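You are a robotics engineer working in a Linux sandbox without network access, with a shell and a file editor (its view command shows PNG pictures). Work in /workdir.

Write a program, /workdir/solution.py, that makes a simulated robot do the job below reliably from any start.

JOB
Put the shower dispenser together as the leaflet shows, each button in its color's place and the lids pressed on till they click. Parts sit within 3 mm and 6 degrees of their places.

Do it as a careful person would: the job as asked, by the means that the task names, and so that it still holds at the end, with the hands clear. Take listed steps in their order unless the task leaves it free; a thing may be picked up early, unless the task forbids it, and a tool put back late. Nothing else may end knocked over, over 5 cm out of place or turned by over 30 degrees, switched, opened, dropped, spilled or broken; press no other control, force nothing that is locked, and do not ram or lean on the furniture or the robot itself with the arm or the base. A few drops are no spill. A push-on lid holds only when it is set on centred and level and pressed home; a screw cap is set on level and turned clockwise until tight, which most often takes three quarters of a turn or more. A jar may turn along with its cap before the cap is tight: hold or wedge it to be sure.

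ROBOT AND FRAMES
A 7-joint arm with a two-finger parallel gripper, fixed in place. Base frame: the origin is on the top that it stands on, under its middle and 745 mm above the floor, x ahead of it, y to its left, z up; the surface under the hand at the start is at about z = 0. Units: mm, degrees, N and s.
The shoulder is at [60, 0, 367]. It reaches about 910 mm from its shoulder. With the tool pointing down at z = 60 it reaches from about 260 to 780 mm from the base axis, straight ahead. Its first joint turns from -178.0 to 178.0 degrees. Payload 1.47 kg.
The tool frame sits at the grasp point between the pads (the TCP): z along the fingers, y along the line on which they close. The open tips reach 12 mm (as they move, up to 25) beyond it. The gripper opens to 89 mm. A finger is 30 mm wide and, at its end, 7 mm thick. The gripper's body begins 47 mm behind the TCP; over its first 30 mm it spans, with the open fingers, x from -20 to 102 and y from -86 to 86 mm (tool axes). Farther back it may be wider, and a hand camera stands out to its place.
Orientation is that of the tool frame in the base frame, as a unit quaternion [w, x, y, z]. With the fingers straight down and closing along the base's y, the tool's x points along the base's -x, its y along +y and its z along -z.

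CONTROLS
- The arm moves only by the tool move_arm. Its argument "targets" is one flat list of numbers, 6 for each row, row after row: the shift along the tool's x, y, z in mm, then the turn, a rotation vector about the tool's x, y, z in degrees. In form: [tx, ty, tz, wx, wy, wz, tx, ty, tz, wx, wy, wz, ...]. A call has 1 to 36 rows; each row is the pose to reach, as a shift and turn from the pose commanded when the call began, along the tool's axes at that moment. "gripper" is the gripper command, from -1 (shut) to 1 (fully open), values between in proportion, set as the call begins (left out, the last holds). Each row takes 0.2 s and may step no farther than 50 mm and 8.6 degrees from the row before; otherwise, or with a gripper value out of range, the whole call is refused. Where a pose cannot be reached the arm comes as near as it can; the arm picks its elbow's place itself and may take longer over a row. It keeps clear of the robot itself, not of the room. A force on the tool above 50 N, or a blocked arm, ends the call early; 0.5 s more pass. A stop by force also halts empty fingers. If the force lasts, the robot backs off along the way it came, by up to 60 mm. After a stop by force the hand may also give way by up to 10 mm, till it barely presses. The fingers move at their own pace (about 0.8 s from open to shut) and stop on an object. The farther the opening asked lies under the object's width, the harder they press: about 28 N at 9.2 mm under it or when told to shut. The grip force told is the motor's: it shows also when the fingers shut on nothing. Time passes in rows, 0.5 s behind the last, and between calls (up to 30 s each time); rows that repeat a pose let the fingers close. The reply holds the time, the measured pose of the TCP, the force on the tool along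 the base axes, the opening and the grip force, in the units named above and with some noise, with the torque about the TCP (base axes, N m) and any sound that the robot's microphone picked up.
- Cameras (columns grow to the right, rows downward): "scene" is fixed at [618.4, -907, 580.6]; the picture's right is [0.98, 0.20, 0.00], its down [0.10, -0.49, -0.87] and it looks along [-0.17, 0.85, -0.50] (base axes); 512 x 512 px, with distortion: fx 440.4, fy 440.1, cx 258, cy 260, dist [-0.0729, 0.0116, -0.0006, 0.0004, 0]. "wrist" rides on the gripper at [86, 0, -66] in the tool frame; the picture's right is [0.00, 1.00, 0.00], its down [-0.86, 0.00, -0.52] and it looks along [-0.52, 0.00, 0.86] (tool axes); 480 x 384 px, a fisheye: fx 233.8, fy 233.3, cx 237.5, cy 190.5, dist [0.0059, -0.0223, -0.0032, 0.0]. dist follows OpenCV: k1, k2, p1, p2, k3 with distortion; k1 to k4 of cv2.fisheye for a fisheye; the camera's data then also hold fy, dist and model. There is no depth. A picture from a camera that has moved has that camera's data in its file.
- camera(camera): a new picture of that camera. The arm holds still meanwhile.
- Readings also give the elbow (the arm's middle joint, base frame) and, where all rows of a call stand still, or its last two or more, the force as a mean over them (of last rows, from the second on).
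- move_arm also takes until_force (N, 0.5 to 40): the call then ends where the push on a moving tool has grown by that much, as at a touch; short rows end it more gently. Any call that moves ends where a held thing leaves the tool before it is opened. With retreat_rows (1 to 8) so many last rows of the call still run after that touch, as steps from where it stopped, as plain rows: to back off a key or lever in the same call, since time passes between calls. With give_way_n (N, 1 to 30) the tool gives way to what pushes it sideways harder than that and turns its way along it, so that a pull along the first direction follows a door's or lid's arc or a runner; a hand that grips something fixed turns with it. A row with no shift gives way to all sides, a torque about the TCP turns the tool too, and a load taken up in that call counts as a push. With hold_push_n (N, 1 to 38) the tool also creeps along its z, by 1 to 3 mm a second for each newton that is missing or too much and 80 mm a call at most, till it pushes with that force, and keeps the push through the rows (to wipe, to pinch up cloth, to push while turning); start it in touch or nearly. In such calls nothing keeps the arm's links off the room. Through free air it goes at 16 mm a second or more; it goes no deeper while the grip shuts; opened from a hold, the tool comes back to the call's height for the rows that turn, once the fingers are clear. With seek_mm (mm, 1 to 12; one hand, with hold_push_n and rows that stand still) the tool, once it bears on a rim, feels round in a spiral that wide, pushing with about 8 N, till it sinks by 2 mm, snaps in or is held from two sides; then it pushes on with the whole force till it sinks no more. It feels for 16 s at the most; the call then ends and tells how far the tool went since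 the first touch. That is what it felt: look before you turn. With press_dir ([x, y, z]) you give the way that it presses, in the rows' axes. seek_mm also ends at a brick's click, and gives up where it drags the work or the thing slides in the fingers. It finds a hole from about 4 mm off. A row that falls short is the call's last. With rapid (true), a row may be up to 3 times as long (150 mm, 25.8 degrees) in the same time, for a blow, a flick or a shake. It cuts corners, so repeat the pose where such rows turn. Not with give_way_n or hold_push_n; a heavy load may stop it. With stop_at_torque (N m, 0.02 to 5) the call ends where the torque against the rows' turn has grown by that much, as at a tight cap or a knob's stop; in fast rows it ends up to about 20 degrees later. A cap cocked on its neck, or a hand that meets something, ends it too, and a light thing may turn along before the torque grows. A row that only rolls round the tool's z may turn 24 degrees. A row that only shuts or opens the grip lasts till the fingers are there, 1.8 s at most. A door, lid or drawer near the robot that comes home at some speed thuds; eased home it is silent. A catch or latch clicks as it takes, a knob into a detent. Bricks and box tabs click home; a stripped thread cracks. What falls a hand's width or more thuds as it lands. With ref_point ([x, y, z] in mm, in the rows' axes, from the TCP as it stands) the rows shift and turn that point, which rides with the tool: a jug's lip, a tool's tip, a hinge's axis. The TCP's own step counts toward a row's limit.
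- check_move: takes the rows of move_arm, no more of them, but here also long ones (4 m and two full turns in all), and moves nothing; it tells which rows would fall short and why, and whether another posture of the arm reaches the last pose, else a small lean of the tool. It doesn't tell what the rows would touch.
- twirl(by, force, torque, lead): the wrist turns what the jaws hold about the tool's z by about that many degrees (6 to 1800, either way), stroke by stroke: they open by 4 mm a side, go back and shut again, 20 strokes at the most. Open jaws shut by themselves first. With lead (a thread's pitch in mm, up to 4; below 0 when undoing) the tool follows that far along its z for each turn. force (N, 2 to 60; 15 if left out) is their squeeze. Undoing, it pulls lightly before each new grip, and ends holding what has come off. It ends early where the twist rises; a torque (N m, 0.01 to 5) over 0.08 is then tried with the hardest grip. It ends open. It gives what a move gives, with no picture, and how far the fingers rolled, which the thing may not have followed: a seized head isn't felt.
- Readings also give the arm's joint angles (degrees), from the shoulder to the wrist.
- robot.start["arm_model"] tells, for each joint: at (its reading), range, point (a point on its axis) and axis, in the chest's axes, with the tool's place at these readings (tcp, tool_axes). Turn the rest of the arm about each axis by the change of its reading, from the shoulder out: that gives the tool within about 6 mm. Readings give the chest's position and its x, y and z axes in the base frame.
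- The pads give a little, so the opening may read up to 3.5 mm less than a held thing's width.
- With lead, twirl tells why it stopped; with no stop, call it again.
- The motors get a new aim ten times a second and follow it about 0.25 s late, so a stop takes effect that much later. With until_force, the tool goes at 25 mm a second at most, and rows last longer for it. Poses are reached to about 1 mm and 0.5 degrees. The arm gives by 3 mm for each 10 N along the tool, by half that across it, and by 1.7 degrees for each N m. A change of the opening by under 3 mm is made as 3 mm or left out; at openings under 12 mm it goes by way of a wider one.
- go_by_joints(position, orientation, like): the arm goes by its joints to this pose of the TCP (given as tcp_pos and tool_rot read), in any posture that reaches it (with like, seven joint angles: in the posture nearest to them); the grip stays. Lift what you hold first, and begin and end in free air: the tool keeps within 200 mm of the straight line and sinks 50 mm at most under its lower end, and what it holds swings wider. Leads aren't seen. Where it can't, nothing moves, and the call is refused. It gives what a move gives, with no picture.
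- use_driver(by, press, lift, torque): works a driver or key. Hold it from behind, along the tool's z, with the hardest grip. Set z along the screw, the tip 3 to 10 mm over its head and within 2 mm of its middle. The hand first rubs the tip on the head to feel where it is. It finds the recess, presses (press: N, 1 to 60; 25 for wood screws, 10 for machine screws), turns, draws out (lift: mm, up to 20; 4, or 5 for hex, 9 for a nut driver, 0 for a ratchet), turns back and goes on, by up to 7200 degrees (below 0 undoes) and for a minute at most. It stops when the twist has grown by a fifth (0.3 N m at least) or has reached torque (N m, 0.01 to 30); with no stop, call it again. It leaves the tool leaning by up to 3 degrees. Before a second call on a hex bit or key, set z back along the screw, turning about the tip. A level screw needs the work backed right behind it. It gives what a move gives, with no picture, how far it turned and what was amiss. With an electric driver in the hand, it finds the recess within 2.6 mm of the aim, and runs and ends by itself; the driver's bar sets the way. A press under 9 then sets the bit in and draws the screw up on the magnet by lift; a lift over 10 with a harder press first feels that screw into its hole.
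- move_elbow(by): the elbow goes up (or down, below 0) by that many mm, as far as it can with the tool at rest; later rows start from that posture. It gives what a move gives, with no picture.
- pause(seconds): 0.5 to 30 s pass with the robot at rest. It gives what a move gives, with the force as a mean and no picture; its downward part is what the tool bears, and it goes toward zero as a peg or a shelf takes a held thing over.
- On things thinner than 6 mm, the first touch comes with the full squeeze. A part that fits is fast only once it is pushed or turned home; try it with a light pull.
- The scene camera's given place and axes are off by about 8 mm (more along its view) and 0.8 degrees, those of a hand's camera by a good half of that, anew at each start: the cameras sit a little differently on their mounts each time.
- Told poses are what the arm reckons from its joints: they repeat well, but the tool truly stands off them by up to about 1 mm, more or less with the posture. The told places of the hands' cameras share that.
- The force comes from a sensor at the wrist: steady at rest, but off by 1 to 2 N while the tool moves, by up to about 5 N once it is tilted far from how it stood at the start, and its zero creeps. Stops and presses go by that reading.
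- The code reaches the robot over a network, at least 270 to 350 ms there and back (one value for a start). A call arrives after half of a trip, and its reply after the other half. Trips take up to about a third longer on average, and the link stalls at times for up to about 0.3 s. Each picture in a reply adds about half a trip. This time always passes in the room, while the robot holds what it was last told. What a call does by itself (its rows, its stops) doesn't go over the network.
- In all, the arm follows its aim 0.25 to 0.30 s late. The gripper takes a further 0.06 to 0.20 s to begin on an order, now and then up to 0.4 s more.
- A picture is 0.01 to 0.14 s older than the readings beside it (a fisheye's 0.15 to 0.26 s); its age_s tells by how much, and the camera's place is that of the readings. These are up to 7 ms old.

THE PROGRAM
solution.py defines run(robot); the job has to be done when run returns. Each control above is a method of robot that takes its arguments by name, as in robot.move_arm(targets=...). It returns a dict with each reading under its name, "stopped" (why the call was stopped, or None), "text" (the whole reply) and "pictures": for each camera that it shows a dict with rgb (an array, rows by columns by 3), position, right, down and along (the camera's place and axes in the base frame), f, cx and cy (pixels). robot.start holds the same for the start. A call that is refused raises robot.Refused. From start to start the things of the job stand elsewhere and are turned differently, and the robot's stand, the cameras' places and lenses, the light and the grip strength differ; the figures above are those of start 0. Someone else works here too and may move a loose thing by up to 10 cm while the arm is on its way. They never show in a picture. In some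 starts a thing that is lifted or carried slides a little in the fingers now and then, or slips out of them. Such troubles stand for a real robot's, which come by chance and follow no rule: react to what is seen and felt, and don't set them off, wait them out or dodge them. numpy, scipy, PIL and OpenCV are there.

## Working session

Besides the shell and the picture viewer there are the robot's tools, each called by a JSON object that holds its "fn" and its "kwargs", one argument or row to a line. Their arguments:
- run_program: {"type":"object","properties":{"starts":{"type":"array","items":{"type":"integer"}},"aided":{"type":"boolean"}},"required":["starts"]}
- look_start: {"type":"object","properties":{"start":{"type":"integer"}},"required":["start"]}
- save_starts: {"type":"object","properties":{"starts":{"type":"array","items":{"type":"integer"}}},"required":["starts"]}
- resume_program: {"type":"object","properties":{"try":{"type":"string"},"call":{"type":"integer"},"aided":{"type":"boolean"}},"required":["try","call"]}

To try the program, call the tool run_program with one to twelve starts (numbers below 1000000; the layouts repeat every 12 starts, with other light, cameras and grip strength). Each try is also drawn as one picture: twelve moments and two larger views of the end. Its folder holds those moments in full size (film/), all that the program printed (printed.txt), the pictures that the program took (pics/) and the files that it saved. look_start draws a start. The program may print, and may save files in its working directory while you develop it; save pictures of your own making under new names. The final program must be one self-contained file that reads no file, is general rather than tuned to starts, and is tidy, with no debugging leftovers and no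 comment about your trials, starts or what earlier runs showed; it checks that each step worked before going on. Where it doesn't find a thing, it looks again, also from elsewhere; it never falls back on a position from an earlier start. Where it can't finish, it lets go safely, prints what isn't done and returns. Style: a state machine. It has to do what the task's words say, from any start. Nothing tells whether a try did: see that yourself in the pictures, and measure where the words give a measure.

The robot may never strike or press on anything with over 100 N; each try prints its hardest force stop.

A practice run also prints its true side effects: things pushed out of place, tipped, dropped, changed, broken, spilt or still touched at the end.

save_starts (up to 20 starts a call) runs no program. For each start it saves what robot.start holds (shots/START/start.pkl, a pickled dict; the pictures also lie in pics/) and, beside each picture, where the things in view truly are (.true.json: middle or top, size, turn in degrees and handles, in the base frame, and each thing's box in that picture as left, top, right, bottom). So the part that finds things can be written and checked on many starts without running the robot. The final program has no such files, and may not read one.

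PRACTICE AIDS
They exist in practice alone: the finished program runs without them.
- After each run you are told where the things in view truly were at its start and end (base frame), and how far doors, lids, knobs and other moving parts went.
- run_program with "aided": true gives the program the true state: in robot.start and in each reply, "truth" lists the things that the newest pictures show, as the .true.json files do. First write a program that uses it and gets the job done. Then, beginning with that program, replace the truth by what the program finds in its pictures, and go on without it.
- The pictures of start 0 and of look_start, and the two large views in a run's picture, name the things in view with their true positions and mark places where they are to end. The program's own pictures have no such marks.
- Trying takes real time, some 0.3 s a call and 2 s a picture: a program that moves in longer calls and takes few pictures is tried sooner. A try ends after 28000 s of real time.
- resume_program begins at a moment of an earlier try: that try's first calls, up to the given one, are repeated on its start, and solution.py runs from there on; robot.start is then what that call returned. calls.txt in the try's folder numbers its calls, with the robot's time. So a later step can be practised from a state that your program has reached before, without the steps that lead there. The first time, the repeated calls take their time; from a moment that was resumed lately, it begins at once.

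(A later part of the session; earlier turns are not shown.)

```bash
cd /workdir; cat src/b_shapes.py src/g_fit.py src/h_find.py
```

```text
# ---------------------------------------------------------------- the kit and the robot's mount


class Shape:
    """A thing made of boxes: rows of x0, x1, y0, y1, z0, z1, edge radius and tone.

    `bulk` bounds it for collisions. Boxes listed in `plain` give no edges. `grips` are the
    pairs of faces that the fingers can take, as a closing axis and the box between them; the
    tips reach `depth` under its top. `rests` are the turns after which it lies still. `signs`
    tell its faces apart: a face's normal, a line of points on it, a step to either side, and
    whether the line stands out from its sides."""

    def __init__(self, name, boxes, bulk, step=3.0, plain=(), lowest=0.0, grips=(), depth=0.0, rests=(), signs=(),
                 symmetry=1):
        self.name = name
        self.boxes = np.array(boxes, float)
        self.bulk = np.array(bulk, float)
        self.grips = [(axis, np.array(box, float)) for axis, box in grips]
        self.rests = [turn(vector) for vector in [(0, 0, 0), *rests]]
        self.depth, self.signs, self.symmetry = depth, signs, symmetry
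        self.corners = np.concatenate([box_corners(box) for box in self.boxes])
        self.middle = (self.corners.min(0) + self.corners.max(0)) / 2
        self.radius = norm(self.corners - self.middle).max()
        self._sample_edges(step, plain, lowest)

    def _sample_edges(self, step, plain, lowest):
        samples = []
        for index, box in enumerate(self.boxes):
            if index in plain:
                continue
            same_tone = self.boxes[(self.boxes[:, 7] == box[7]) & (np.arange(len(self.boxes)) != index)]
            for axis, side1, side2 in itertools.product(range(3), (0, 1), (0, 1)):
                i, j = (axis + 1) % 3, (axis + 2) % 3
                low, high = box[2 * axis] + box[6] + 1, box[2 * axis + 1] - box[6] - 1
                count = int((high - low) // step) + 1
                n1, n2 = np.eye(3)[i] * (2 * side1 - 1), np.eye(3)[j] * (2 * side2 - 1)
                edge = (index * 3 + axis) * 4 + side1 * 2 + side2
                for along in (low + high) / 2 + (np.arange(count) - (count - 1) / 2) * step:
                    point = np.zeros(3)
                    point[[axis, i, j]] = along, box[2 * i + side1], box[2 * j + side2]
                    probes = point + 0.7 * np.array([n1 - n2, n2 - n1, n1 + n2])
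                    if point[2] >= lowest and (not len(same_tone) or (box_distance(probes, same_tone) > 0).all()):
                        samples.append((point, np.eye(3)[axis], n1, n2, box[6], edge))
        self.point, self.tangent, self.n1, self.n2, self.rounding, self.edge = map(np.array, zip(*samples))

    def outline(self, eye):
        """Edge points as seen from an eye, and whether each shows as a line and is a contour."""
        to_eye = eye - self.point
        a, b = (to_eye * self.n1).sum(1), (to_eye * self.n2).sum(1)
        contour = a * b < 0
        normal = unit(np.where(contour[:, None], self.n1 * np.abs(b)[:, None] + self.n2 * np.abs(a)[:, None],
                               self.n1 + self.n2))
        crease = (a > 0) & (b > 0) & (self.rounding < 2)
        return self.point + self.rounding[:, None] * (normal - self.n1 - self.n2), contour | crease, contour

    def resting(self, rest, spot, yaw):
        """The pose in which it lies on a level surface in one of its rests, its middle over a spot of that surface."""
        R = rot(2, yaw) @ self.rests[rest]
        return Pose(spot - [*(R @ self.middle)[:2], (self.corners @ R[2]).min()], R)


WHITE, GREY, DARK, CLEAR, TINT = range(5)
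BAYS = (-78.0, 0.0, 78.0)
SEAT_Y, SEAT_Z, PLATE_Z = 12.2, 50.0, 12.5
SIDES = [(90, 0, 0), (-90, 0, 0), (0, 90, 0), (0, -90, 0)]
OVER = [(180, 0, 0)]

STAND = Shape(
    "stand",
    [[-118.5, 118.5, -64, 64, 0, 12.5, 1.5, GREY], [-114.5, 114.5, -11.9, 51.6, 12.5, 49.5, 0.6, WHITE],
     [-114.5, 114.5, 50.6, 62.6, 12.5, 122, 1.9, WHITE]]
    + [[x - 8.5, x + 8.5, 40.1, 43.6, 86, 119, 0, WHITE] for x in BAYS]
    + [[x - 22.7, x + 22.7, -11, 34.6, 50, 56, 0, DARK] for x in BAYS],
    bulk=[[-120, 120, -65, 65, 0, 12], [-114, 114, -12, 51, 0, 50], [-114, 114, 50, 63, 0, 122]]
    + [[x - 8.5, x + 8.5, 39.5, 51, 86, 120] for x in BAYS]
    + [[x - 22.7, x + 22.7, -11, 34.6, 50, 56] for x in BAYS],
    step=4.0, plain=(6, 7, 8), lowest=11.5)
PUMP = Shape(
    "pump",
    [[-20, 20, -20, 20, 0, 34, 0, GREY], [-12, 12, -38, -19, 9, 29.3, 2, GREY],
     [-8, 8, -48, -44.5, 9, 28.5, 0, DARK], [-3, 3, -45, -37, 9, 28, 0, DARK], [-5, 5, -5, 5, 33, 42, 0, WHITE]],
    bulk=[[-20, 20, -20, 20, 0, 34], [-12, 12, -38, -20, 1, 29], [-8, 8, -48, -38, 9, 29], [-6, 6, -6, 6, 34, 42]],
    step=2.0, plain=(3, 4), depth=22, rests=SIDES[1:] + [(163, 0, 0), (-152, 0, 0), (0, 152, 0), (0, -152, 0)],
    grips=[(0, [-20, 20, -20, 20, 0, 34]), (1, [-8, 8, -48, 20, 9, 28])],
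    signs=[(Z, grid([-3, 3], [-3, 3], [41]), 13 * aside, True) for aside in (X, Y)])
CHAMBER = Shape(
    "chamber",
    [[-26, 26, -26, 26, 0, 9.3, 0, WHITE], [-26, 26, -26, 26, 9.3, 90, 0, CLEAR],
     [-13.4, -4, 25, 35.4, 0, 35, 0, WHITE], [4, 13.4, 25, 35.4, 0, 35, 0, WHITE]],
    bulk=[[-26, 26, -26, 26, 0, 90], [-13.4, 13.4, 26, 35.4, 0, 35]],
    depth=28, rests=SIDES[:1] + SIDES[2:] + OVER + [(-99.7, 0, 0)],
    grips=[(0, [-26, 26, -26, 26, 0, 90]), (1, [-26, 26, -26, 26, 38, 90])])
LID = Shape(
    "lid",
    [[-26.5, 26.5, -26.5, 26.5, 6.4, 21.4, 3.5, WHITE], [-21.8, 21.8, -21.8, 21.8, 0, 6.6, 0, GREY]],
    bulk=[[-26.5, 26.5, -26.5, 26.5, 6.8, 21], [-22.7, 22.7, -22.7, 22.7, 0, 7]],
    step=2.5, depth=10, rests=SIDES[:1] + OVER, symmetry=4,
    grips=[(0, [-26.5, 26.5, -24, 24, 9, 19]), (1, [-24, 24, -26.5, 26.5, 9, 19])],
    signs=[(side * Z, line + [0, 0, 12 + 9 * side], 24.5 * aside, side < 0) for side in (1, -1)
           for line, aside in ((grid([0], [-12, 0, 12], [0]), X), (grid([-12, 0, 12], [0], [0]), Y))])
BUTTON = Shape(
    "button",
    [[-22, 22, -8, -1.8, 0, 30, 1, TINT], [-22, -3.4, -2, 8, 0, 30, 0, TINT], [3.4, 22, -2, 8, 0, 30, 0, TINT],
     [-4, 4, -2, 8, 22.4, 30, 0, TINT]],
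    bulk=[[-22, 22, -8, 8, 0, 30]],
    step=2.0, depth=21, rests=SIDES + OVER,
    grips=[(0, [-22, 22, -8, 8, 0, 30]), (1, [-22, 22, -8, 8, 0, 30])],
    signs=[(side * Y, grid([0], [8 * side], z), 9 * X, side > 0 and z[0] < 22)
           for side in (1, -1) for z in ([2, 4.5, 7], [11, 15, 19], [25.5, 27.5])]
    + [(side * Z, grid([0], [1, 3.5, 6], [15 + 15 * side]), 14 * X, side < 0) for side in (1, -1)])

LEAFLET = Shape("leaflet", [[-210, 210, 0, 2, 0, 301, 0, WHITE]], bulk=[[-216, 216, -6, 30, -3, 308]], step=8.0)
LEAFLET_ON_EASEL = Pose((0, 1, 4), rot(0, -30))
PLAN_BARS = (81.0, 126.0, 170.0)
EASEL = np.array([[-212, 212, 0, 200, 0, 10], [-212, 212, 80, 200, 0, 130], [-212, 212, 130, 200, 0, 265]], float)

# The robot's plate, pedestal, pole with its flange and head, and foot, in the base frame.
MOUNT = np.array([[-137, 138, -131, 216, 70, 100], [-95, 95, -95, 95, 0, 70], [-128, -78, 147, 197, 100, 800],
                  [-146, -60, 129, 215, 100, 110], [-205, 0, 70, 275, 755, 915], [-35, 123, -63, 63, 100, 170],
                  [0, 120, -60, 60, 170, 400]], float)


# ---------------------------------------------------------------- fitting shapes to edges

ON_TABLE = np.array([10.0, 10.0, 0.4, 0.15, 0.15, 15.0])
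FLAT = np.array([10.0, 10.0, 0.005, 0.002, 0.002, 15.0])
MOUNT_SPREAD = np.array([4.0, 4.0, 7.0, 0.5, 0.5, 0.5, 1.0])
VIEW_SPREAD = np.array([0.3, 0.3, 0.3, 0.05, 0.05, 0.05])
WIDE_REACHES = (8, 6, 4, 3, 2, 1.5)


class Marks:
    """The edges found in a picture, within `reach` pixels of where a shape's own edges should show."""

    def __init__(self, view, shape, pose, reach, solids=()):
        eye = pose.to_local(view.eye)
        points, facing, contour = shape.outline(eye)
        shown = np.flatnonzero(facing)
        shown = shown[~sight_blocked(shape.point[shown], eye, shape.boxes, -0.15)]
        shown = shown[view.sees(pose.to_world(points[shown]), solids, grow=1.5)]
        pixels = view.project(pose.to_world(points[shown]))
        along = view.project(pose.to_world(points[shown] + shape.tangent[shown])) - pixels
        normal = unit(along)[:, ::-1] * [1, -1]
        keep = (norm(along) > 0.25 * view.focal[0] / norm(points[shown] - eye)) & view.in_frame(pixels, reach + 3)
        keep &= ~self._crowded(pixels, normal, shape.edge[shown], contour[shown])
        self.view, self.index = view, shown[keep]
        self.points, self.normal, self.contour = points[self.index], normal[keep], contour[self.index]
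        self.offset, self.strength, self.contrast = self._search(view.smooth, pixels[keep], self.normal, reach)
        self.found = pixels[keep] + self.normal * self.offset[:, None]

    @staticmethod
    def _crowded(pixels, normal, edge, contour):
        """Marks too close beside another edge to be told from it; a contour prevails over a crease."""
        crowded = np.zeros(len(pixels), bool)
        a, b = cKDTree(pixels).query_pairs(5.0, output_type="ndarray").T
        gap = np.abs(((pixels[a] - pixels[b]) * normal[a]).sum(1))
        beside = (edge[a] != edge[b]) & (np.abs((normal[a] * normal[b]).sum(1)) > 0.8) & (gap < 2.5)
        crowded[a[beside & ~contour[a]]] = crowded[b[beside & ~contour[b]]] = True
        return crowded

    @staticmethod
    def _search(image, pixels, normal, reach):
        steps = np.arange(-reach - 2, reach + 2.01, 0.25)
        line = pixels[:, None] + normal[:, None] * steps[:, None]
        aside = (normal[:, ::-1] * [1, -1])[:, None]
        profile = sum(sample(image, line + k * aside, cv2.INTER_CUBIC) for k in (-1, 0, 1)) / 3
        slope, steps = norm(profile[:, 4:] - profile[:, :-4]), steps[2:-2]
        peaks = (slope[:, 1:-1] >= slope[:, :-2]) & (slope[:, 1:-1] > slope[:, 2:]) & (np.abs(steps[1:-1]) <= reach)
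        merit = peaks * slope[:, 1:-1] * np.exp(-1.1 * (steps[1:-1] / reach) ** 2)
        rows, best = np.arange(len(pixels))[:, None], merit.argmax(1)[:, None] + 1
        window = np.clip(best + np.arange(-5, 6), 0, len(steps) - 1)
        weight = np.maximum(slope[rows, window] - 0.5 * slope[rows, best], 0) + 1e-9
        sides = profile[rows, np.clip(best + [-5, 9], 0, len(steps) + 3)].mean(-1) + 10
        strength = slope[rows, best][:, 0] / (sides.mean(1) + 30) * (merit.max(1) > 0)
        return (weight * steps[window]).sum(1) / weight.sum(1), strength, (sides[:, 1] - sides[:, 0]) / sides.sum(1)

    @property
    def weight(self):
        return np.clip((self.strength - 0.04) / 0.2, 0, 1)

    @property
    def agreement(self):
        """Per mark, from 0 to 1: how clearly an edge shows right where it should."""
        miss = self.offset + self.view.mount[6] * self.contrast
        return np.clip((self.strength - 0.03) / 0.09, 0, 1) * np.exp(-0.5 * (miss / 0.9) ** 2)

    def linearise(self, pose, camera, spill):
        """Residuals in pixels, their gradients by the marks' places, and those places."""
        world = pose.to_world(self.points)
        moved = self.view.project(world[:, None] + np.vstack([np.zeros(3), 0.1 * np.eye(3)]), camera)
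        across = ((moved - self.found[:, None]) * self.normal[:, None]).sum(-1)
        return across[:, 0] - spill * self.contrast, (across[:, 1:] - across[:, :1]) / 0.1, world


def twist_gradient(gradient, world, frame):
    """Gradients by a shift and a turn of points along the axes of a frame."""
    local = gradient @ frame.R
    return np.hstack([local, np.radians(np.cross(frame.to_local(world), local))])


def agreement(shape, pose, views, solids=()):
    """The share of a shape's visible contours that show in the pictures, and how many marks there are."""
    marks = [Marks(view, shape, pose, 2.0, solids) for view in views]
    values = np.concatenate([m.agreement[m.contour] for m in marks])
    return values.sum() / (len(values) + 3), len(values)


def fit(shape, pose, views, solids=(), spread=ON_TABLE, frame=None, reaches=(4, 3, 2, 1.5), calibrate=False):
    """The pose that lays a shape's edges best on those in the pictures.

    It may shift and turn along the axes of `frame` by about `spread`. With `calibrate` the
    camera's mount is fitted too, and set in the views."""
    frame = frame or Pose(pose.to_world(shape.middle) * [1, 1, 0])
    relative, mount = frame.inv() @ pose, views[0].mount
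    prior = np.concatenate([np.zeros(6), mount * (not calibrate), np.zeros(6 * len(views))])
    spreads = np.concatenate([spread, MOUNT_SPREAD if calibrate else [1e-3] * 6 + [0.2],
                              np.tile(VIEW_SPREAD if len(views) > 1 else [1e-3] * 6, len(views))])
    x = np.concatenate([np.zeros(6), mount, np.zeros(6 * len(views))])
    for reach in reaches:
        marks = [Marks(view, shape, frame.nudged(x[:6]) @ relative, reach, solids) for view in views]
        for _ in range(3):
            moved = frame.nudged(x[:6])
            matrix, vector = np.diag(spreads ** -2.0), (x - prior) / spreads ** 2
            for k, mark in enumerate(marks):
                columns = np.r_[0:13, 13 + 6 * k:19 + 6 * k]
                camera = mark.view.told.nudged(x[6:12]).nudged(x[columns[13:]])
                residual, gradient, world = mark.linearise(moved @ relative, camera, x[12])
                by_camera = -twist_gradient(gradient, world, camera)
                J = np.hstack([twist_gradient(gradient, world, moved), by_camera, -mark.contrast[:, None], by_camera])
                weight = mark.weight / (1 + (residual / (0.4 * reach)) ** 2) ** 2
                matrix[np.ix_(columns, columns)] += J.T @ (J * weight[:, None])
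                vector[columns] += J.T @ (weight * residual)
            x = x - np.linalg.solve(matrix, vector)
        if calibrate:
            for view in views:
                view.set_mount(x[6:13])
    return frame.nudged(x[:6]) @ relative


# ---------------------------------------------------------------- finding things

KIT = (PUMP, BUTTON, CHAMBER, LID)


def clearest(views, point, solids, count):
    """The pictures that show a point on the table from nearest by."""
    around = point + grid([-25, 25], [-25, 25], [15])
    showing = [view for view in views if view.sees(around, solids).mean() > 0.7]
    return sorted(showing, key=lambda view: norm((view.eye - point) * [1.5, 1.5, 1]))[:count]


class Patch:
    """A picture laid flat around a spot on the table, to try silhouettes on."""

    CELL, SIZE, SLIDE = 1.5, 200, 16

    def __init__(self, view, spot, solids):
        self.eye, self.spot, self.level = view.eye, spot, spot[2] + 20
        axis = (np.arange(self.SIZE) - self.SIZE / 2) * self.CELL
        points = grid(axis, axis, [self.level]) + [*spot[:2], 0]
        behind = points + (points - self.eye) * 18 / (self.eye[2] - self.level)
        seen = view.sees(behind[::2], solids, grow=0.5).repeat(2)
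        foreign, vivid = view.sample(view.foreign, points), view.sample(view.vivid, points)
        self.evidence = [(np.where(seen, value - 0.6, -0.03)).astype(np.float32).reshape(self.SIZE, -1)
                         for value in (foreign - vivid, 0.55 * foreign + 0.45 * vivid - 0.35 * (foreign - vivid))]

    def scores(self, shape, pose):
        """The area in mm^2 that speaks for the shape's silhouette, for small shifts of the pose."""
        corners = pose.to_world(shape.corners)
        flat = self.eye[:2] + (corners - self.eye)[:, :2] * (self.level - self.eye[2]) / (corners[:, 2:] - self.eye[2])
        pixels = np.clip((flat - self.spot[:2]) / self.CELL + self.SIZE / 2, self.SLIDE, self.SIZE - self.SLIDE - 2)
        low, high = pixels.min(0).astype(int), pixels.max(0).astype(int) + 2
        mask = np.zeros(high - low, np.float32)
        for box in ((pixels - low)[:, ::-1] * 16).astype(np.int32).reshape(-1, 8, 2):
            cv2.fillConvexPoly(mask, cv2.convexHull(box), 1.0, cv2.LINE_4, 4)
        (r0, c0), (r1, c1) = low - self.SLIDE, high + self.SLIDE
        return cv2.matchTemplate(self.evidence[shape is BUTTON][r0:r1, c0:c1], mask, cv2.TM_CCORR) * self.CELL ** 2


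def guesses(patches, shape, rest):
    """The best poses of a shape in one of its rests, one for each quarter turn, with their scores."""
    found, spot = [], patches[0].spot
    for yaw in range(0, 360 // (shape.symmetry if rest == 0 else 1), 10):
        pose = shape.resting(rest, spot, yaw)
        scores = sum(patch.scores(shape, pose) for patch in patches) / len(patches)
        shift = (np.array(np.unravel_index(scores.argmax(), scores.shape)) - Patch.SLIDE) * Patch.CELL
        found.append((float(scores.max()), pose.shifted([*shift, 0])))
    best = int(np.argmax([score for score, _ in found]))
    quarters = [[found[(best + quarter + k) % len(found)] for k in (-1, 0, 1)] for quarter in range(0, len(found), 9)]
    return [max(quarter, key=lambda guess: guess[0]) for quarter in quarters]


def hue(pairs):
    """The direction of the strong colour at some points, from (view, points) pairs; None if there is none."""
    weights = np.concatenate([view.sample(view.vivid, points) for view, points in pairs])
    chroma = np.concatenate([view.sample(view.chroma, points)[:, :2] for view, points in pairs])
    return unit(weights @ (chroma - [0.15, 0])) if weights.mean() > 0.1 else None


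def detail(shape, pose, views, solids=()):
    """How well a shape's signs show as they should, per picture; below 0 if they speak against the pose."""
    total = 0.0
    for view, (normal, line, aside, stands_out) in itertools.product(views, shape.signs):
        sight = pose.to_local(view.eye) - line.mean(0)
        lines = pose.to_world([line, line + aside, line - aside])
        if unit(sight) @ normal > 0.25 and view.sees(np.vstack(lines), solids, grow=1.0).all():
            tones = np.log(view.sample(view.smooth, lines) + 8).mean(1)
            contrast = np.clip((norm(tones[1:] - tones[0]).min() - 0.32) / 0.12, -1, 1)
            total += (contrast if stands_out else -contrast) * min(unit(sight) @ normal * 400 / norm(sight), 1)
    return total / len(views)


class Part:
    """A loose part on a surface at some `level`; `seat` is set if it lies astray close to that seat."""

    def __init__(self, shape, pose, level=0.0, seat=None):
        self.shape, self.pose, self.level, self.seat = shape, pose, level, seat
        self.hue = seat and seat.hue
        self.examined = level > 0

    @property
    def spot(self):
        return np.array([*self.pose.to_world(self.shape.middle)[:2], self.level])


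def recognise(spot, views, solids, shapes=KIT):
    """The part that lies near a spot on a level surface, or None."""
    if not views:
        return None
    patches = [Patch(view, spot, solids) for view in views]
    around = spot + grid(np.linspace(-20, 20, 9), np.linspace(-20, 20, 9), [10])
    vivid = np.mean([view.sample(view.vivid, around) for view in views])
    shapes = [shape for shape in shapes if (vivid > 0.02 if shape is BUTTON else vivid < 0.25)]
    trials = [(score * (1.0 if rest == 0 else 0.9), shape, rest, pose) for shape in shapes
              for rest in range(len(shape.rests)) for score, pose in guesses(patches, shape, rest)]
    trials.sort(key=lambda trial: -trial[0])
    best = (0.0, None)
    for _, shape, rest, pose in [trial for trial in trials[:12] if trial[0] > max(0.7 * trials[0][0], 100)]:
        pose = fit(shape, pose, views, solids, reaches=(3, 2, 1.5))
        area = np.mean([patch.scores(shape, pose)[Patch.SLIDE, Patch.SLIDE] for patch in patches])
        share = agreement(shape, pose, views, solids)[0]
        merit = area * (1.0 + share + 0.2 * detail(shape, pose, views, solids)) * (1.0 if rest == 0 else 0.9)
        if share > 0.35 and area > 0.1 * shape.radius ** 2 and merit > best[0]:
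            best = merit, Part(shape, pose, spot[2])
    part = best[1]
    if part and part.shape is BUTTON:
        inside = part.pose.to_world(grid(np.linspace(-18, 18, 7), [-4, 4], [6, 15, 24]))
        part.hue = hue([(view, inside) for view in views])
        return None if part.hue is None else part
    return part
```

```bash
cd /workdir; cat src/j_scene.py; grep -n "chamber" runs/032_start39/log.txt | grep -v "^.*held" | cut -c1-260 | head -120
```

```text
# ---------------------------------------------------------------- what is where

ON_STAND = np.array([1.5, 1.5, 2.0, 1.0, 1.0, 2.0])
ASTRAY = np.array([4.0, 4.0, 4.0, 6.0, 6.0, 8.0])
GROUND = np.array([[-3000, 3000, -3000, 3000, -100, 0]], float)


class Seat:
    """A part's place on the stand. The part first meets its guides `entry` mm above it.

    It is brought there at the height `hover`, aimed `lead` mm in front of it, pushed home with
    `press` N at most, and lowered no farther than to `stop` mm above it."""

    def __init__(self, shape, bay, y, z, entry, hover, lead, press, stop):
        self.shape, self.bay = shape, bay
        self.entry, self.hover, self.lead, self.press, self.stop = entry, hover, lead, press, stop
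        self.local = Pose((BAYS[bay], y, z))
        self.hue = None
        self.filled = self.clicked = False

    def tipped(self, angle):
        """The part's pose on the stand when the pump of its bay tips forward."""
        hinge = Pose((BAYS[self.bay], SEAT_Y - 20, SEAT_Z))
        return hinge @ Pose(R=rot(0, angle)) @ hinge.inv() @ self.local

    def strays(self):
        """Poses on the stand in which the part may have come to rest beside its place."""
        if self.shape is BUTTON:
            return [self.tipped(angle) for angle in (15, 26, 37, 48)] + [self.local.shifted(self.entry * Z)]
        yaws = (0, 22, 45, -22) if self.shape is LID else (0, 15, -15)
        return [self.local @ Pose.flat(x, y, yaw, min(self.entry, 8))
                for x, y, yaw in grid([0, -8, 8], [0, -8, 8], yaws)] + [self.local.shifted(self.entry * Z)]

    def takes(self, part, seats):
        if part.shape is not self.shape or part.hue is None:
            return part.shape is self.shape
        return self is max((seat for seat in seats if seat.hue is not None), key=lambda seat: seat.hue @ part.hue)

    def __str__(self):
        return f"{('left', 'middle', 'right')[self.bay]} {self.shape.name}"


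class Scene:
    """The table, the stand with its seats in the leaflet's order, the leaflet and the loose parts."""

    def __init__(self):
        self.table = TableMap()
        self.views = []
        self.stand = self.leaflet = None
        self.loose = []
        self.failed = []
        self.seats = [Seat(shape, bay, *place) for shape, *place in (
            (PUMP, SEAT_Y, SEAT_Z, 6.0, 140.0, 0.2, 6.0, -5.0),
            (BUTTON, SEAT_Y - 47.1, SEAT_Z + 6.6, 22.7, 135.0, 1.4, 1.5, 0.4),
            (CHAMBER, SEAT_Y, SEAT_Z + 34, 36.0, 185.0, 0.0, 8.0, -5.0),
            (LID, SEAT_Y, SEAT_Z + 117.2, 6.8, 215.0, 0.0, 26.0, -5.0)) for bay in range(3)]

    @property
    def easel(self):
        return self.leaflet @ LEAFLET_ON_EASEL.inv()

    def built(self):
        return [(self.stand @ seat.local, seat.shape.bulk) for seat in self.seats if seat.filled]

    def fixtures(self):
        solids = [(BASE, MOUNT)]
        if self.leaflet:
            solids += [(self.leaflet, LEAFLET.bulk), (self.easel, EASEL)]
        return solids + ([(self.stand, STAND.bulk), *self.built()] if self.stand else [])

    def others(self, part=None):
        return [(other.pose, other.shape.bulk) for other in self.loose if other is not part]

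    def around_part(self, part=None):
        """What hides a loose part, or shows beside it."""
        return self.screens() if part and part.level else self.fixtures() + self.others(part) + [self.table.surround()]

    def obstacles(self, without=None, floor=1.0, margin=1.5):
        """Everything but one loose part; until the leaflet and the stand are found, all under their height."""
        solids = [(BASE, GROUND, floor if self.leaflet and self.stand else 290.0)]
        solids += [(pose, boxes, margin) for pose, boxes in self.fixtures() + self.others(without)]
        return Obstacles(solids + [(self.table.frame, self.table.walls(), 0.0)])

    def seats_for(self, part):
        return [seat for seat in self.seats if not seat.filled and seat.takes(part, self.seats)]

    def unmoved(self, shape, pose, least):
        """Whether the stand or the leaflet has been found, and no picture tells against its pose."""
        if not pose:
            return False
        solids = [(BASE, MOUNT)] + (self.built() if self.stand else [])
        views = [view for view in self.views if view.sees(pose.to_world(shape.corners), solids).mean() > 0.6]
        return not views or agreement(shape, fit(shape, pose, views, solids), views, solids)[0] > least

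    def refit_stand(self, views):
        stand = fit(STAND, self.stand, views, [(BASE, MOUNT), *self.built()], FLAT)
        if agreement(STAND, stand, views, [(BASE, MOUNT), *self.built()])[0] < 0.4:
            raise Setback("the stand is not where it was seen", around(self.stand.p))
        self.stand = stand

    def screens(self, without=None):
        """What hides things on the stand."""
        return [(BASE, MOUNT), (self.stand, STAND.boxes[:3])] + [
            (self.stand @ seat.local, seat.shape.boxes) for seat in self.seats if seat.filled and seat is not without]

    def seated(self, seat, views):
        """How well pictures show a part sitting in a seat, from 0 to 1."""
        target = self.stand @ seat.local
        pose = fit(seat.shape, target, views, self.screens(seat), spread=ON_STAND, frame=target)
        distance, angle = target.gap(pose)
        return agreement(seat.shape, pose, views, self.screens(seat))[0] * (distance < 4 and angle < 5)

    def find_stray(self, seat, views):
        """How well pictures show the part of a seat lying beside its place, and that part."""
        best = (0.0, None)
        for pose in [self.stand @ local for local in seat.strays()]:
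            pose = fit(seat.shape, pose, views, self.screens(seat), spread=ASTRAY, frame=pose, reaches=(6, 4, 3, 2, 1.5))
            if max((self.stand @ seat.local).gap(pose)) > 4:
                share = agreement(seat.shape, pose, views, self.screens(seat))[0]
                best = max(best, (share, Part(seat.shape, pose, SEAT_Z, seat)), key=lambda trial: trial[0])
        return best

    def review(self, views):
        """Brings up to date which seats are filled and what lies astray on the stand."""
        self.loose = [part for part in self.loose if not part.level]
        step = self.step()
        for seat in reversed(self.seats):
            covers = [other for other in self.seats if other.filled and other.shape is CHAMBER]
            covers += [part.seat for part in self.loose if part.seat]
            sought = seat.shape is step and any(other.shape is step for other in self.missing())
            if (seat.filled or sought) and not (seat.shape is PUMP and any(other.bay == seat.bay for other in covers)):
                share = self.seated(seat, views)
                stray_share, stray = self.find_stray(seat, views) if share < 0.5 else (0.0, None)
                astray = stray_share > max(share + 0.1, 0.4)
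                seat.filled = not astray and share > (0.38 if seat.filled else 0.47)
                seat.clicked &= seat.filled
                self.loose += [stray] * int(astray)
        if any(seat.shape is BUTTON for seat in self.missing()):
            self.search_plate(views)

    def search_plate(self, views):
        """Looks for a button that has fallen onto the plate in front of the pumps."""
        spots = self.stand.to_world(grid(np.arange(-116, 117, 4), np.arange(-62, -15, 4), [PLATE_Z]))
        seen = np.array([view.sees(spots + 8 * Z, self.screens()) for view in views])
        vivid = (seen * [view.sample(view.vivid, spots + 8 * Z) for view in views]).sum(0) / (seen.sum(0) + 1)
        part = vivid.max() > 0.4 and recognise(spots[vivid.argmax()], views, self.screens(), [BUTTON])
        if part and any(seat.takes(part, self.seats) for seat in self.missing()):
            self.loose.append(part)

    def step(self):
        """The shape that the leaflet's current step is about, or None when all is in place."""
        return next((seat.shape for seat in self.seats if not seat.filled), None)

    def missing(self):
        """The free seats for which no part is known to lie anywhere."""
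        free = [seat for seat in self.seats if not seat.filled]
        for part in self.loose:
            taken = next((seat for seat in free if seat.takes(part, self.seats)), None)
            free = [seat for seat in free if seat is not taken]
        return free

    def add(self, view):
        self.views.append(view)
        self.table.add(view, self.fixtures())

    def redraw(self, mount):
        self.table.forget()
        for view in self.views:
            view.set_mount(mount)
            self.table.add(view, self.fixtures())

    def footprint(self, pose, boxes, margin):
        near = np.flatnonzero(norm(self.table.points - pose.p) < 400)
        heights = np.array([[0, 0, 0], [0, 0, 15], [0, 0, 30]])
        covered = np.zeros(len(self.table.points), bool)
        covered[near] = box_distance(pose.to_local(self.table.points[near, None] + heights), boxes).min(1) < margin
        return covered

    def find_leaflet(self):
        self.leaflet, free = None, np.ones(len(self.table.points), bool)
        pose = self.table.match([-205, 205, 0, 130], [-235, 235, -30, 60], free) @ LEAFLET_ON_EASEL
        pose = fit(LEAFLET, pose, self.views, self.fixtures(), reaches=(10, 8, 6, 4, 3, 2))
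        self.leaflet = pose if agreement(LEAFLET, pose, self.views, self.fixtures())[0] > 0.3 else None
        return self.leaflet

    def find_stand(self, calibrate):
        """Finds the stand in the overviews, either way round."""
        self.stand, mount = None, self.views[0].mount
        free = ~self.footprint(self.easel, np.array([[-215, 215, 0, 300, 0, 10.0]]), 5)
        rough, best = self.table.match([-120, 120, -65, 65], [-140, 140, -85, 85], free), (0.35, None, mount)
        for yaw in (0, 180):
            pose = rough @ Pose.flat(0, 0, yaw)
            for _ in range(2):
                pose = fit(STAND, pose, self.views, self.fixtures(), FLAT, reaches=WIDE_REACHES, calibrate=calibrate)
            built = [(pose @ seat.local, seat.shape.bulk) for seat in self.seats if seat.filled]
            share = agreement(STAND, pose, self.views, self.fixtures() + built)[0]
            best = max(best, (share, pose, self.views[0].mount), key=lambda trial: trial[0])
            for view in self.views:
                view.set_mount(mount)
        _, self.stand, mount = best
        self.redraw(mount)
        return self.stand

    def read_leaflet(self, views):
        """Takes the buttons' colours, from left to right, from the leaflet's plan view."""
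        bars = [self.leaflet.to_world(grid(x + np.linspace(-14, 14, 15), [0], np.linspace(34, 54, 11))) for x in PLAN_BARS]
        solids = [solid for solid in self.fixtures() if solid[1] is not EASEL and solid[0] is not self.leaflet]
        views = [view for view in views if view.sees(np.vstack(bars), solids).all()
                 and unit(self.leaflet.to_local(view.eye))[1] < -0.3]
        for view in sorted(views, key=lambda view: norm(view.eye - bars[1][0])):
            hues = [hue([(view, bar)]) for bar in bars]
            if all(h is not None for h in hues) and all(a @ b < 0.8 for a, b in itertools.combinations(hues, 2)):
                for seat in self.seats:
                    seat.hue = hues[seat.bay] if seat.shape is BUTTON else None
                return True
        return False

    def find_parts(self, focus, radius):
        """Makes out the loose parts anew around a focus, and wherever else the top is covered by something unknown."""
        table = self.table
        cells = [norm(table.points - part.spot).argmin() for part in self.loose]
        self.loose = [part for part, cell in zip(self.loose, cells) if part.level or not table.looks[cell]
                      or table.covered[cell] > 0.5 and (norm(part.spot - focus) > radius or table.looks[cell] < 2)]
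        unknown = (table.covered > 0.5) & (table.looks > 0) & (table.inset(table.points) > 12)
        unknown &= ~self.footprint(self.stand, STAND.bulk[:1], 8) & ~self.footprint(self.easel, EASEL[:1], 8)
        for pose, boxes in self.others():
            unknown &= ~self.footprint(pose, boxes, 14)
        for _ in range(30):
            thickness = cv2.distanceTransform(unknown.reshape(table.shape).astype(np.uint8), cv2.DIST_L2, 5)
            thickness = cv2.blur(thickness, (3, 3)).ravel() * unknown
            if thickness.max() < 1.0 or not self.missing():
                break
            spot = table.points[thickness.argmax()] * [1, 1, 0]
            solids = self.around_part()
            part = recognise(spot, clearest(self.views, spot, solids, 3), solids)
            unknown &= norm(table.points - spot) > 18
            before = self.missing()
            if part and self.obstacles(floor=-50).clearance(part.pose.p[None], part.pose.R[None], part.shape.bulk)[0] > -6:
                self.loose.append(part)
                unknown &= ~self.footprint(part.pose, part.shape.bulk, 14)
                if self.missing() == before:
                    self.loose.pop()
31:     parts [('chamber', 800, -297, 128), ('lid', 613, -473, 60), ('chamber', 527, 114, -17), ('chamber', 589, -164, 134), ('lid', 677, -226, 44), ('lid', 466, -218, 61), ('pump', 95, 281, -104), ('pump', 186, 196, -110), ('pump', 275, 135, 24), ('button', 1
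464:examine t=568 chamber right button
470:choose t=574 chamber right button
472:pick t=579 chamber right chamber
475:     locate chamber agree 0.89/85 at [525.8 109.5   0.5] rot [-0.  0.] yaw -17.4
478:     locate chamber agree 0.83/111 at [525.9 109.7   0.5] rot [-0.1  0. ] yaw -17.5
483:carry t=592 chamber right chamber
485:     trial chamber agree 0.95/97 at [526.6 109.7 119.8] rot [-0.4 -0. ] yaw -17.5
488:insert t=595 chamber right chamber
490:     trial chamber agree 0.61/96 at [ 412.6 -103.3  185.1] rot [0.4 0.3] yaw -57.4
495:     trial chamber agree 0.58/96 at [ 412.9 -104.7  131.8] rot [ 0.  -0.1] yaw -57.5
520:verify t=632 chamber right chamber
522:     seated chamber agree 0.79/85 at [ 412.8 -104.1   84.5] rot [ 0.1 -0.1] yaw -57.4
524:choose t=632 chamber right chamber
525:examine t=632 chamber right chamber
531:choose t=638 chamber right chamber
533:pick t=645 chamber middle chamber
536:     locate chamber agree 0.74/153 at [ 591.9 -161.4    0.3] rot [ 0.1 -0. ] yaw 133.7
539:     locate chamber agree 0.02/161 at [ 591.8 -161.5    0.3] rot [ 0.1 -0. ] yaw 133.6
540:SETBACK the chamber is not where it was seen
541:recover t=649 chamber middle chamber
545:survey t=654 chamber middle chamber
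550:inspect t=662 chamber middle chamber
558:     seated chamber agree 0.72/412 at [ 412.3 -103.9   84.4] rot [-0.3  0.1] yaw -57.8
565:find_parts t=678 chamber middle chamber
566:     parts [('chamber', 800, -297, 128), ('lid', 613, -473, 60), ('chamber', 640, -150, 130), ('lid', 676, -227, 43), ('lid', 466, -217, 61)] missing 0
568:choose t=678 chamber middle chamber
569:examine t=678 chamber middle chamber
575:choose t=694 chamber middle chamber
577:pick t=701 chamber middle chamber
580:     locate chamber agree 0.74/155 at [ 642.8 -147.7    0.7] rot [ 0. -0.] yaw 129.8
583:     locate chamber agree 0.64/161 at [ 642.7 -147.8    0.7] rot [ 0. -0.] yaw 130.0
588:carry t=714 chamber middle chamber
590:     trial chamber agree 0.59/114 at [ 642.  -147.2  120. ] rot [-0.1 -0.7] yaw 130.0
593:insert t=720 chamber middle chamber
595:     trial chamber agree 0.82/114 at [370.8 -37.7 184.4] rot [0.5 0.1] yaw -57.2
600:     trial chamber agree 0.72/114 at [369.9 -37.9 132. ] rot [-0.2  0. ] yaw -57.1
625:verify t=757 chamber middle chamber
627:     seated chamber agree 0.79/167 at [371.1 -38.2  83.5] rot [ 0.  -0.5] yaw -57.1
629:choose t=757 chamber middle chamber
630:examine t=757 chamber middle chamber
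637:choose t=768 chamber middle chamber
639:pick t=772 chamber left chamber
642:     locate chamber agree 0.76/169 at [ 803.2 -295.6    0.7] rot [0.1 0. ] yaw -52.4
645:     locate chamber agree 0.68/168 at [ 803.  -295.5    1. ] rot [0.1 0.1] yaw -52.3
650:carry t=785 chamber left chamber
652:     trial chamber agree 0.58/127 at [ 803.5 -295.5  119.5] rot [ 0.1 -0.2] yaw -52.3
667:insert t=832 chamber left chamber
669:     trial chamber agree 0.57/126 at [329.   27.1 184.6] rot [-0.2 -0.1] yaw -57.3
674:     trial chamber agree 0.57/126 at [328.6  28.5 132.7] rot [0.5 0.1] yaw -57.4
698:verify t=868 chamber left chamber
700:     seated chamber agree 0.65/168 at [329.5  27.   84.4] rot [0.1 0.5] yaw -57.5
701:inspect t=868 chamber left chamber
710:     seated chamber agree 0.77/333 at [ 412.6 -103.9   84.6] rot [-0.   0.1] yaw -57.9
711:     seated chamber agree 0.69/389 at [371.4 -37.7  84.5] rot [0.1 0.5] yaw -57.3
712:     seated chamber agree 0.71/360 at [329.7  27.4  84.2] rot [-0.1 -0. ] yaw -57.6
718:choose t=887 chamber left chamber
719:examine t=887 lid left chamber
725:choose t=893 lid left chamber
932:     seated chamber agree 0.66/250 at [ 413.5 -104.1   82.8] rot [0.  0.1] yaw -57.5
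933:     seated chamber agree 0.71/197 at [371.1 -38.6  83.8] rot [0.2 0.1] yaw -57.0
934:     seated chamber agree 0.67/280 at [328.9  27.2  84. ] rot [-0.1  0.2] yaw -57.8
```

```bash
cd /workdir; sed -n 629,672p runs/032_start39/log.txt | cut -c1-200; cat dev/viz.py; cat dev/t48.py; cat dev/dbg.py; ls runs | tail -30; ls runs/032_start39
```

```text
choose t=757 chamber middle chamber
examine t=757 chamber middle chamber
   #431 760s go_by_joints  -> [ 610.4 -183.   302.9] F[-0.1  0.2 -0.8] w68.0  q [-14, 21, -7, 95, 7, 63, 77]
   #432 762s go_by_joints  -> [ 706.9 -371.2  183.7] F[-0.1  0.3 -0.2] w68.0  q [-36, 68, 2, 39, 21, 69, 99]
   #433 look 93 ['look_from', 'examine']
   #434 768s go_by_joints  -> [ 761.2 -248.1  185.2] F[0.2 0.2 0. ] w68.0  q [-20, 66, 5, 40, -9, 68, -144]
   #435 look 94 ['look_from', 'examine']
   state 435
choose t=768 chamber middle chamber
   #436 772s go_by_joints  -> [ 797.7 -289.1  201.2] F[-0.1  0.2 -0.9] w68.0  q [-16, 60, -4, 56, -20, 41, -133]
pick t=772 chamber left chamber
   #437 773s move_arm {'gripper': 0.529808773903262} -> [ 799.  -290.4  201.4] F[ 0.   0.3 -0.7] w68.0 
   #438 look 95 ['pick', 'run']
     locate chamber agree 0.76/169 at [ 803.2 -295.6    0.7] rot [0.1 0. ] yaw -52.4
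   #440 776s move_arm  -> [ 799.  -290.   124.4] F[-0.1  0.3 -0.4] w68.0 
   #441 look 96 ['pick', 'run']
     locate chamber agree 0.68/168 at [ 803.  -295.5    1. ] rot [0.1 0.1] yaw -52.3
   #442 778s move_arm  -> [ 798.4 -289.9  115.8] F[-0.1  0.1 -0.3] w68.0 
   #443 780s move_arm {'until_force': 7} -> [ 798.4 -290.    82.5] F[-0.2  0.2 -0.5] w68.0 
   #444 782s move_arm {'gripper': -1.0} -> [ 798.4 -289.9   82.5] F[-0.3  0.2 -0.4] w52.0 
   #445 785s move_arm  -> [ 798.7 -289.6  201.4] F[-0.1  0.2 -1.2] w52.0 
carry t=785 chamber left chamber
   #446 look 97 ['carry', 'run']
     trial chamber agree 0.58/127 at [ 803.5 -295.5  119.5] rot [ 0.1 -0.2] yaw -52.3
     held  [34.3 -0.3 74.1] [ 23.4 -23.3 -87.9]
   #446 go_by_joints REFUSED it found no way there; nothing moved [ 28.1   7.6 -22.4 112.2  42.7  45.5  -7.2]
   #448 791s move_arm  -> [ 783.8 -127.7  261.3] F[ 0.   0.3 -1.3] w52.0 
   #450 796s move_arm  -> [724.9  18.1 313.6] F[ 0.   0.1 -1.5] w52.0 
   #452 802s move_arm  -> [631.9 135.7 355.6] F[-0.1  0.3 -1.3] w52.0 
   #454 803s move_arm  -> [627.8 141.3 357.8] F[-0.2  0.6 -1.2] w52.0 
   #454 go_by_joints REFUSED it found no way there; nothing moved [ 58.4  -0.8 -33.5 128.9  89.4  -5.7  62.4]
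   #456 809s move_arm  -> [643.1 173.7 382.4] F[-0.1  0.5 -1.4] w52.0 
   #458 814s move_arm  -> [624.6 157.7 376.5] F[ 0.   0.2 -1.1] w52.0 
   #460 817s move_arm  -> [603.6 141.  358.4] F[-1.4 -0.3 -4. ] w52.0 
   #460 go_by_joints REFUSED it found no way there; nothing moved [ 88.8  -9.2 -44.7 145.6 136.2 -57.  132. ]
   #462 823s move_arm  -> [533.  102.4 329. ] F[ 0.1  0.4 -1.3] w52.0 
   #464 828s move_arm  -> [423.5  60.9 286. ] F[-0.1  0.6 -1.3] w52.0 
   #466 832s move_arm  -> [325.   33.7 266.1] F[ 0.2  0.3 -1.3] w52.0 
insert t=832 chamber left chamber
   #467 look 98 ['sight_seat', 'insert']
     trial chamber agree 0.57/126 at [329.   27.1 184.6] rot [-0.2 -0.1] yaw -57.3
     held  [33.8 -0.3 74.3] [ 23.2 -23.1 -87.9]
     sight_seat stand agree 0.72/134 at [359.3 -44.2  -0.1] rot [0. 0.] yaw -57.4
   #469 835s move_arm  -> [324.3  33.9 213.9] F[-0.1  0.4 -1.3] w52.0 
import sys; sys.path.insert(0,'/workdir/dev')
from lib import *
import pickle, json, time, glob
np.set_printoptions(precision=2,suppress=True,linewidth=170)
def draw(view,shape,pose,solids=(),size=400,pad=20,text=None):
    m=Marks(view,shape,pose,2.0,solids); uv=view.project(pose.to_world(m.points))
    cs=view.project(pose.to_world(shape.corners)); cs=np.clip(cs,0,view.size)
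    c=(cs.min(0)+cs.max(0))/2;k=size/(np.ptp(cs,axis=0).max()+pad);A=np.array([[k,0,size/2-k*c[0]],[0,k,size/2-k*c[1]]])
    im=cv2.warpAffine(view.rgb[:,:,::-1].copy(),A,(size,size),flags=cv2.INTER_CUBIC)
    for p,a in zip(uv*k+A[:,2],m.agreement): cv2.circle(im,(int(p[0]*16),int(p[1]*16)),18,(0,220,0) if a>.5 else (0,0,255),-1,cv2.LINE_AA,4)
    if text: cv2.putText(im,text,(4,16),0,0.5,(0,255,255),1,cv2.LINE_AA)
    return im
def mont(ims,f='tmp/a.png',n=4):
    ims=list(ims)
    while len(ims)%n: ims.append(ims[0]*0)
    cv2.imwrite(f,np.vstack([np.hstack(ims[i:i+n]) for i in range(0,len(ims),n)]))
KINDS={'dispenser stand':(STAND,0),'pump':(PUMP,14),'soap chamber':(CHAMBER,-5),'chamber lid':(LID,0)}
def truth_pose(t):
    shape,dy=KINDS.get(t['name'],(BUTTON,0))
    return shape,Pose.flat(*t['centre'][:2],t['yaw'])@Pose((0,dy,0))
def truth(s):
    out={}
    for f in sum([glob.glob(f'/workdir/shots/{k}/pics/*.true.json') for k in range(s%12,32,12)],[]):
        for t in json.load(open(f))['things']: out[(t['name'],*t['centre'])]=t
    return list(out.values())
SHAPES={k.name:k for k in (STAND,PUMP,BUTTON,CHAMBER,LID)}
def load_log(run):
    L=pickle.load(open(f'/workdir/runs/{run}/log.pkl','rb'))
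    for e in L: e['view']=View(e['pic'],e['opening'],e['mount'])
    return L
def true_near(e,shape,p):
    c=[(truth_pose(t)[1],t) for t in e['truth'] or [] if truth_pose(t)[0] is shape and t['name']!='leaflet']
    return min(c,key=lambda x:norm(x[0].p-p)) if c else (None,None)
def scene_at(run,n):
    St=pickle.load(open(f'/workdir/runs/{run}/states.pkl','rb')); d=St[n]; sc=Scene(); t=sc.table
    sc.stand,sc.leaflet,t.frame,t.half=Pose(*d['stand']),Pose(*d['leaflet']),Pose(*d['frame']),d['half']
    t.wood,t.open=(np.unpackbits(d[k])[:len(t.points)].astype(bool) for k in ('wood','open'))
    for s,v in zip(sc.seats,d['seats']): s.filled,s.clicked,s.hue=v
    for name,p,h,e,k in d['loose']:
        part=Part(SHAPES[name],Pose(*p),0.0 if k is None else SEAT_Z,None if k is None else sc.seats[k]); part.hue,part.examined=h,e; sc.loose.append(part)
    return sc
from viz import *
import sys
run=sys.argv[1]; ns=list(map(int,sys.argv[2:])); L=load_log(run); ims=[]
for e in L:
    if e['n'] in ns:
        v=e['view']; ims.append(cv2.resize(v.rgb[:,:,::-1],None,fx=1.5,fy=1.5,interpolation=cv2.INTER_CUBIC))
mont(ims,n=2)


# ======== development only
import pickle as _pk, time as _time, traceback as _tb
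np.set_printoptions(precision=1, suppress=True, linewidth=170)
LOG = []; _f = open('log.txt', 'w')
def log(*a): print(*a, file=_f, flush=True)
CAP = [2400]; STATES = {}
class Capped(Exception): pass
class Spy:
    def __init__(self, robot): self.r = robot; self.start = robot.start; self.Refused = robot.Refused; self.t = 0; self.n = 0; self.truth = robot.start.get('truth')
    def __getattr__(self, name):
        fn = getattr(self.r, name)
        def call(**kw):
            self.n += 1
            if self.t > CAP[0]: raise Capped()
            try: r = fn(**kw)
            except self.Refused as e:
                self.n -= 1; log(f'   #{self.n} {name} REFUSED {e}', np.array(kw.get('like', []))); raise
            self.t = r.get('time_s', self.t); self.last = r
            if name == 'camera': self.truth = r.get('truth'); self.pic = r['pictures'][kw['camera']]
            elif name == 'check_move': log(f'   #{self.n} check', r['text'][:150]) if 'short' in r['text'] else None
            else:
                extra = {k: v for k, v in kw.items() if k not in ('targets', 'position', 'orientation', 'like')}
                snd = [l for l in r.get('text', '').split('\n') if any(w in l for w in ('heard',))]
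                log(f"   #{self.n} {self.t:.0f}s {name} {extra or ''} -> {np.array(r['tcp_pos'])} F{np.array(r['ft_force'])} w{r['width']}", (r['stopped'] or '')[:40], *snd, *(['q', np.round(r['joint angles']).astype(int).tolist()] if name == 'go_by_joints' else []))
            return r
        return call
def _wrap(cls, name, after=None):
    fn = getattr(cls, name)
    def w(self, *a, **k):
        if after is None: log(f'{name} t={self.robot.t:.0f}', self.part.shape.name if self.part else '', self.seat or '')
        r = fn(self, *a, **k)
        if after: after(self, a, r)
        return r
    setattr(cls, name, w)
for _n in 'survey calibrate find_parts choose pick carry set_down insert verify recover put_aside press inspect withdraw examine straighten level_pump ease_back'.split():
    if hasattr(Assembly, _n): _wrap(Assembly, _n)
def _P(p): return None if p is None else (p.p, p.R)
JOB = None
def _look(self, a, view):
    import sys
    f = sys._getframe(2); chain = []
    while f and len(chain) < 12: chain.append(f.f_code.co_name); f = f.f_back
    j = JOB; sc = j.scene
    LOG.append(dict(n=self.robot.n, pic=self.robot.pic, truth=self.robot.truth, opening=self.opening, mount=self.mount, where=[c for c in chain if c != 'w'][:2],
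        load=self.load and (self.load[0].name, _P(self.load[1])), part=j.part and (j.part.shape.name, _P(j.part.pose)), stand=_P(sc.stand), leaflet=_P(sc.leaflet),
        loose=[(p.shape.name, _P(p.pose)) for p in sc.loose], filled=[s.filled for s in sc.seats], seat=j.seat and sc.seats.index(j.seat)))
    log(f'   #{self.robot.n} look {len(LOG) - 1}', LOG[-1]['where'])
_wrap(Arm, 'look', _look)
_agreement = agreement
def agreement(shape, pose, views, solids=()):
    import sys
    r = _agreement(shape, pose, views, solids); who = sys._getframe(1).f_code.co_name
    if who not in ('recognise', 'find_stray') and not (who == 'trial' and sys._getframe(1).f_locals['slide']): log(f'     {who} {shape.name} agree {r[0]:.2f}/{r[1]} at {pose.p} rot {turn_vector(rot(2, -pose.yaw) @ pose.R)[:2]} yaw {pose.yaw:.1f}')
    return r
_wrap(Assembly, 'check_load', lambda s, a, r: log('     held', 'SLID' * (r is s.grasp), s.arm.load[1].p, turn_vector(s.arm.load[1].R.T @ tool_axes(90).T)))
_wrap(Scene, 'find_parts', lambda s, a, r: log('     parts', [(p.shape.name, *p.spot[:2].round().astype(int).tolist(), round(p.pose.yaw), *([p.pose.R[2].round().tolist()] if p.pose.R[2, 2] < .9 else [])) for p in s.loose], 'missing', len(s.missing())))
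_wrap(Scene, 'review', lambda s, a, r: log('     review', ''.join('x' if t.filled else '.' for t in s.seats), [(str(p.seat), *(s.stand @ p.seat.local).twist_to(p.pose).round(1).tolist()) for p in s.loose if p.seat]))
_choose = Assembly.choose
def _ch(self):
    sc = self.scene; t = sc.table
    STATES[self.robot.n] = dict(mount=self.arm.mount, stand=_P(sc.stand), leaflet=_P(sc.leaflet), frame=_P(t.frame), half=t.half, wood=np.packbits(t.wood), open=np.packbits(t.open),
        seats=[(s.filled, s.clicked, s.hue) for s in sc.seats], loose=[(p.shape.name, _P(p.pose), p.hue, p.examined, p.seat and sc.seats.index(p.seat)) for p in sc.loose])
    log(f'   state {self.robot.n}')
    return _choose(self)
Assembly.choose = _ch
def restore(job, run, n):
    d = _pk.load(open(f'/workdir/runs/{run}/states.pkl', 'rb'))[n]; sc = job.scene; t = sc.table; job.robot.n = n
    job.arm.mount, sc.stand, sc.leaflet, t.frame, t.half = d['mount'], Pose(*d['stand']), Pose(*d['leaflet']), Pose(*d['frame']), d['half']
    t.wood, t.open = (np.unpackbits(d[k])[:len(t.points)].astype(bool) for k in ('wood', 'open'))
    for s, v in zip(sc.seats, d['seats']): s.filled, s.clicked, s.hue = v
    for name, p, h, e, k in d['loose']:
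        part = Part({s.name: s for s in KIT}[name], Pose(*p), 0.0 if k is None else SEAT_Z, None if k is None else sc.seats[k]); part.hue, part.examined = h, e; sc.loose.append(part)
    job.focus = None; job.begin = job.choose
_init = Setback.__init__
def _si(self, reason, *a, **k): log('SETBACK', reason); _init(self, reason, *a, **k)
Setback.__init__ = _si
def run(robot):
    global JOB
    JOB = Assembly(Spy(robot))
    if 'tweak' in globals(): tweak(JOB)
    try: JOB.run()
    except Capped: print('CAPPED')
    except Exception: log(_tb.format_exc()); print(_tb.format_exc()[-900:])
    finally:
        _pk.dump(STATES, open('states.pkl', 'wb')); _pk.dump(LOG, open('log.pkl', 'wb')); log('mount', np.round(JOB.arm.mount, 2).tolist())
026_start16
026_start20
026_start21
026_start22
027_start23
027_start28
027_start29
027_start30
027_start33
027_start34
028_start0
029_start23
029_start25
029_start26
029_start27
029_start35
029_start46
030_start23
030_start26
030_start35
030_start37
030_start46
030_start47
031_start37
032_start36
032_start37
032_start39
032_start40
032_start41
032_start42
calls.txt
film
film.png
log.pkl
log.txt
pics
printed.txt
solution.py
states.pkl
```

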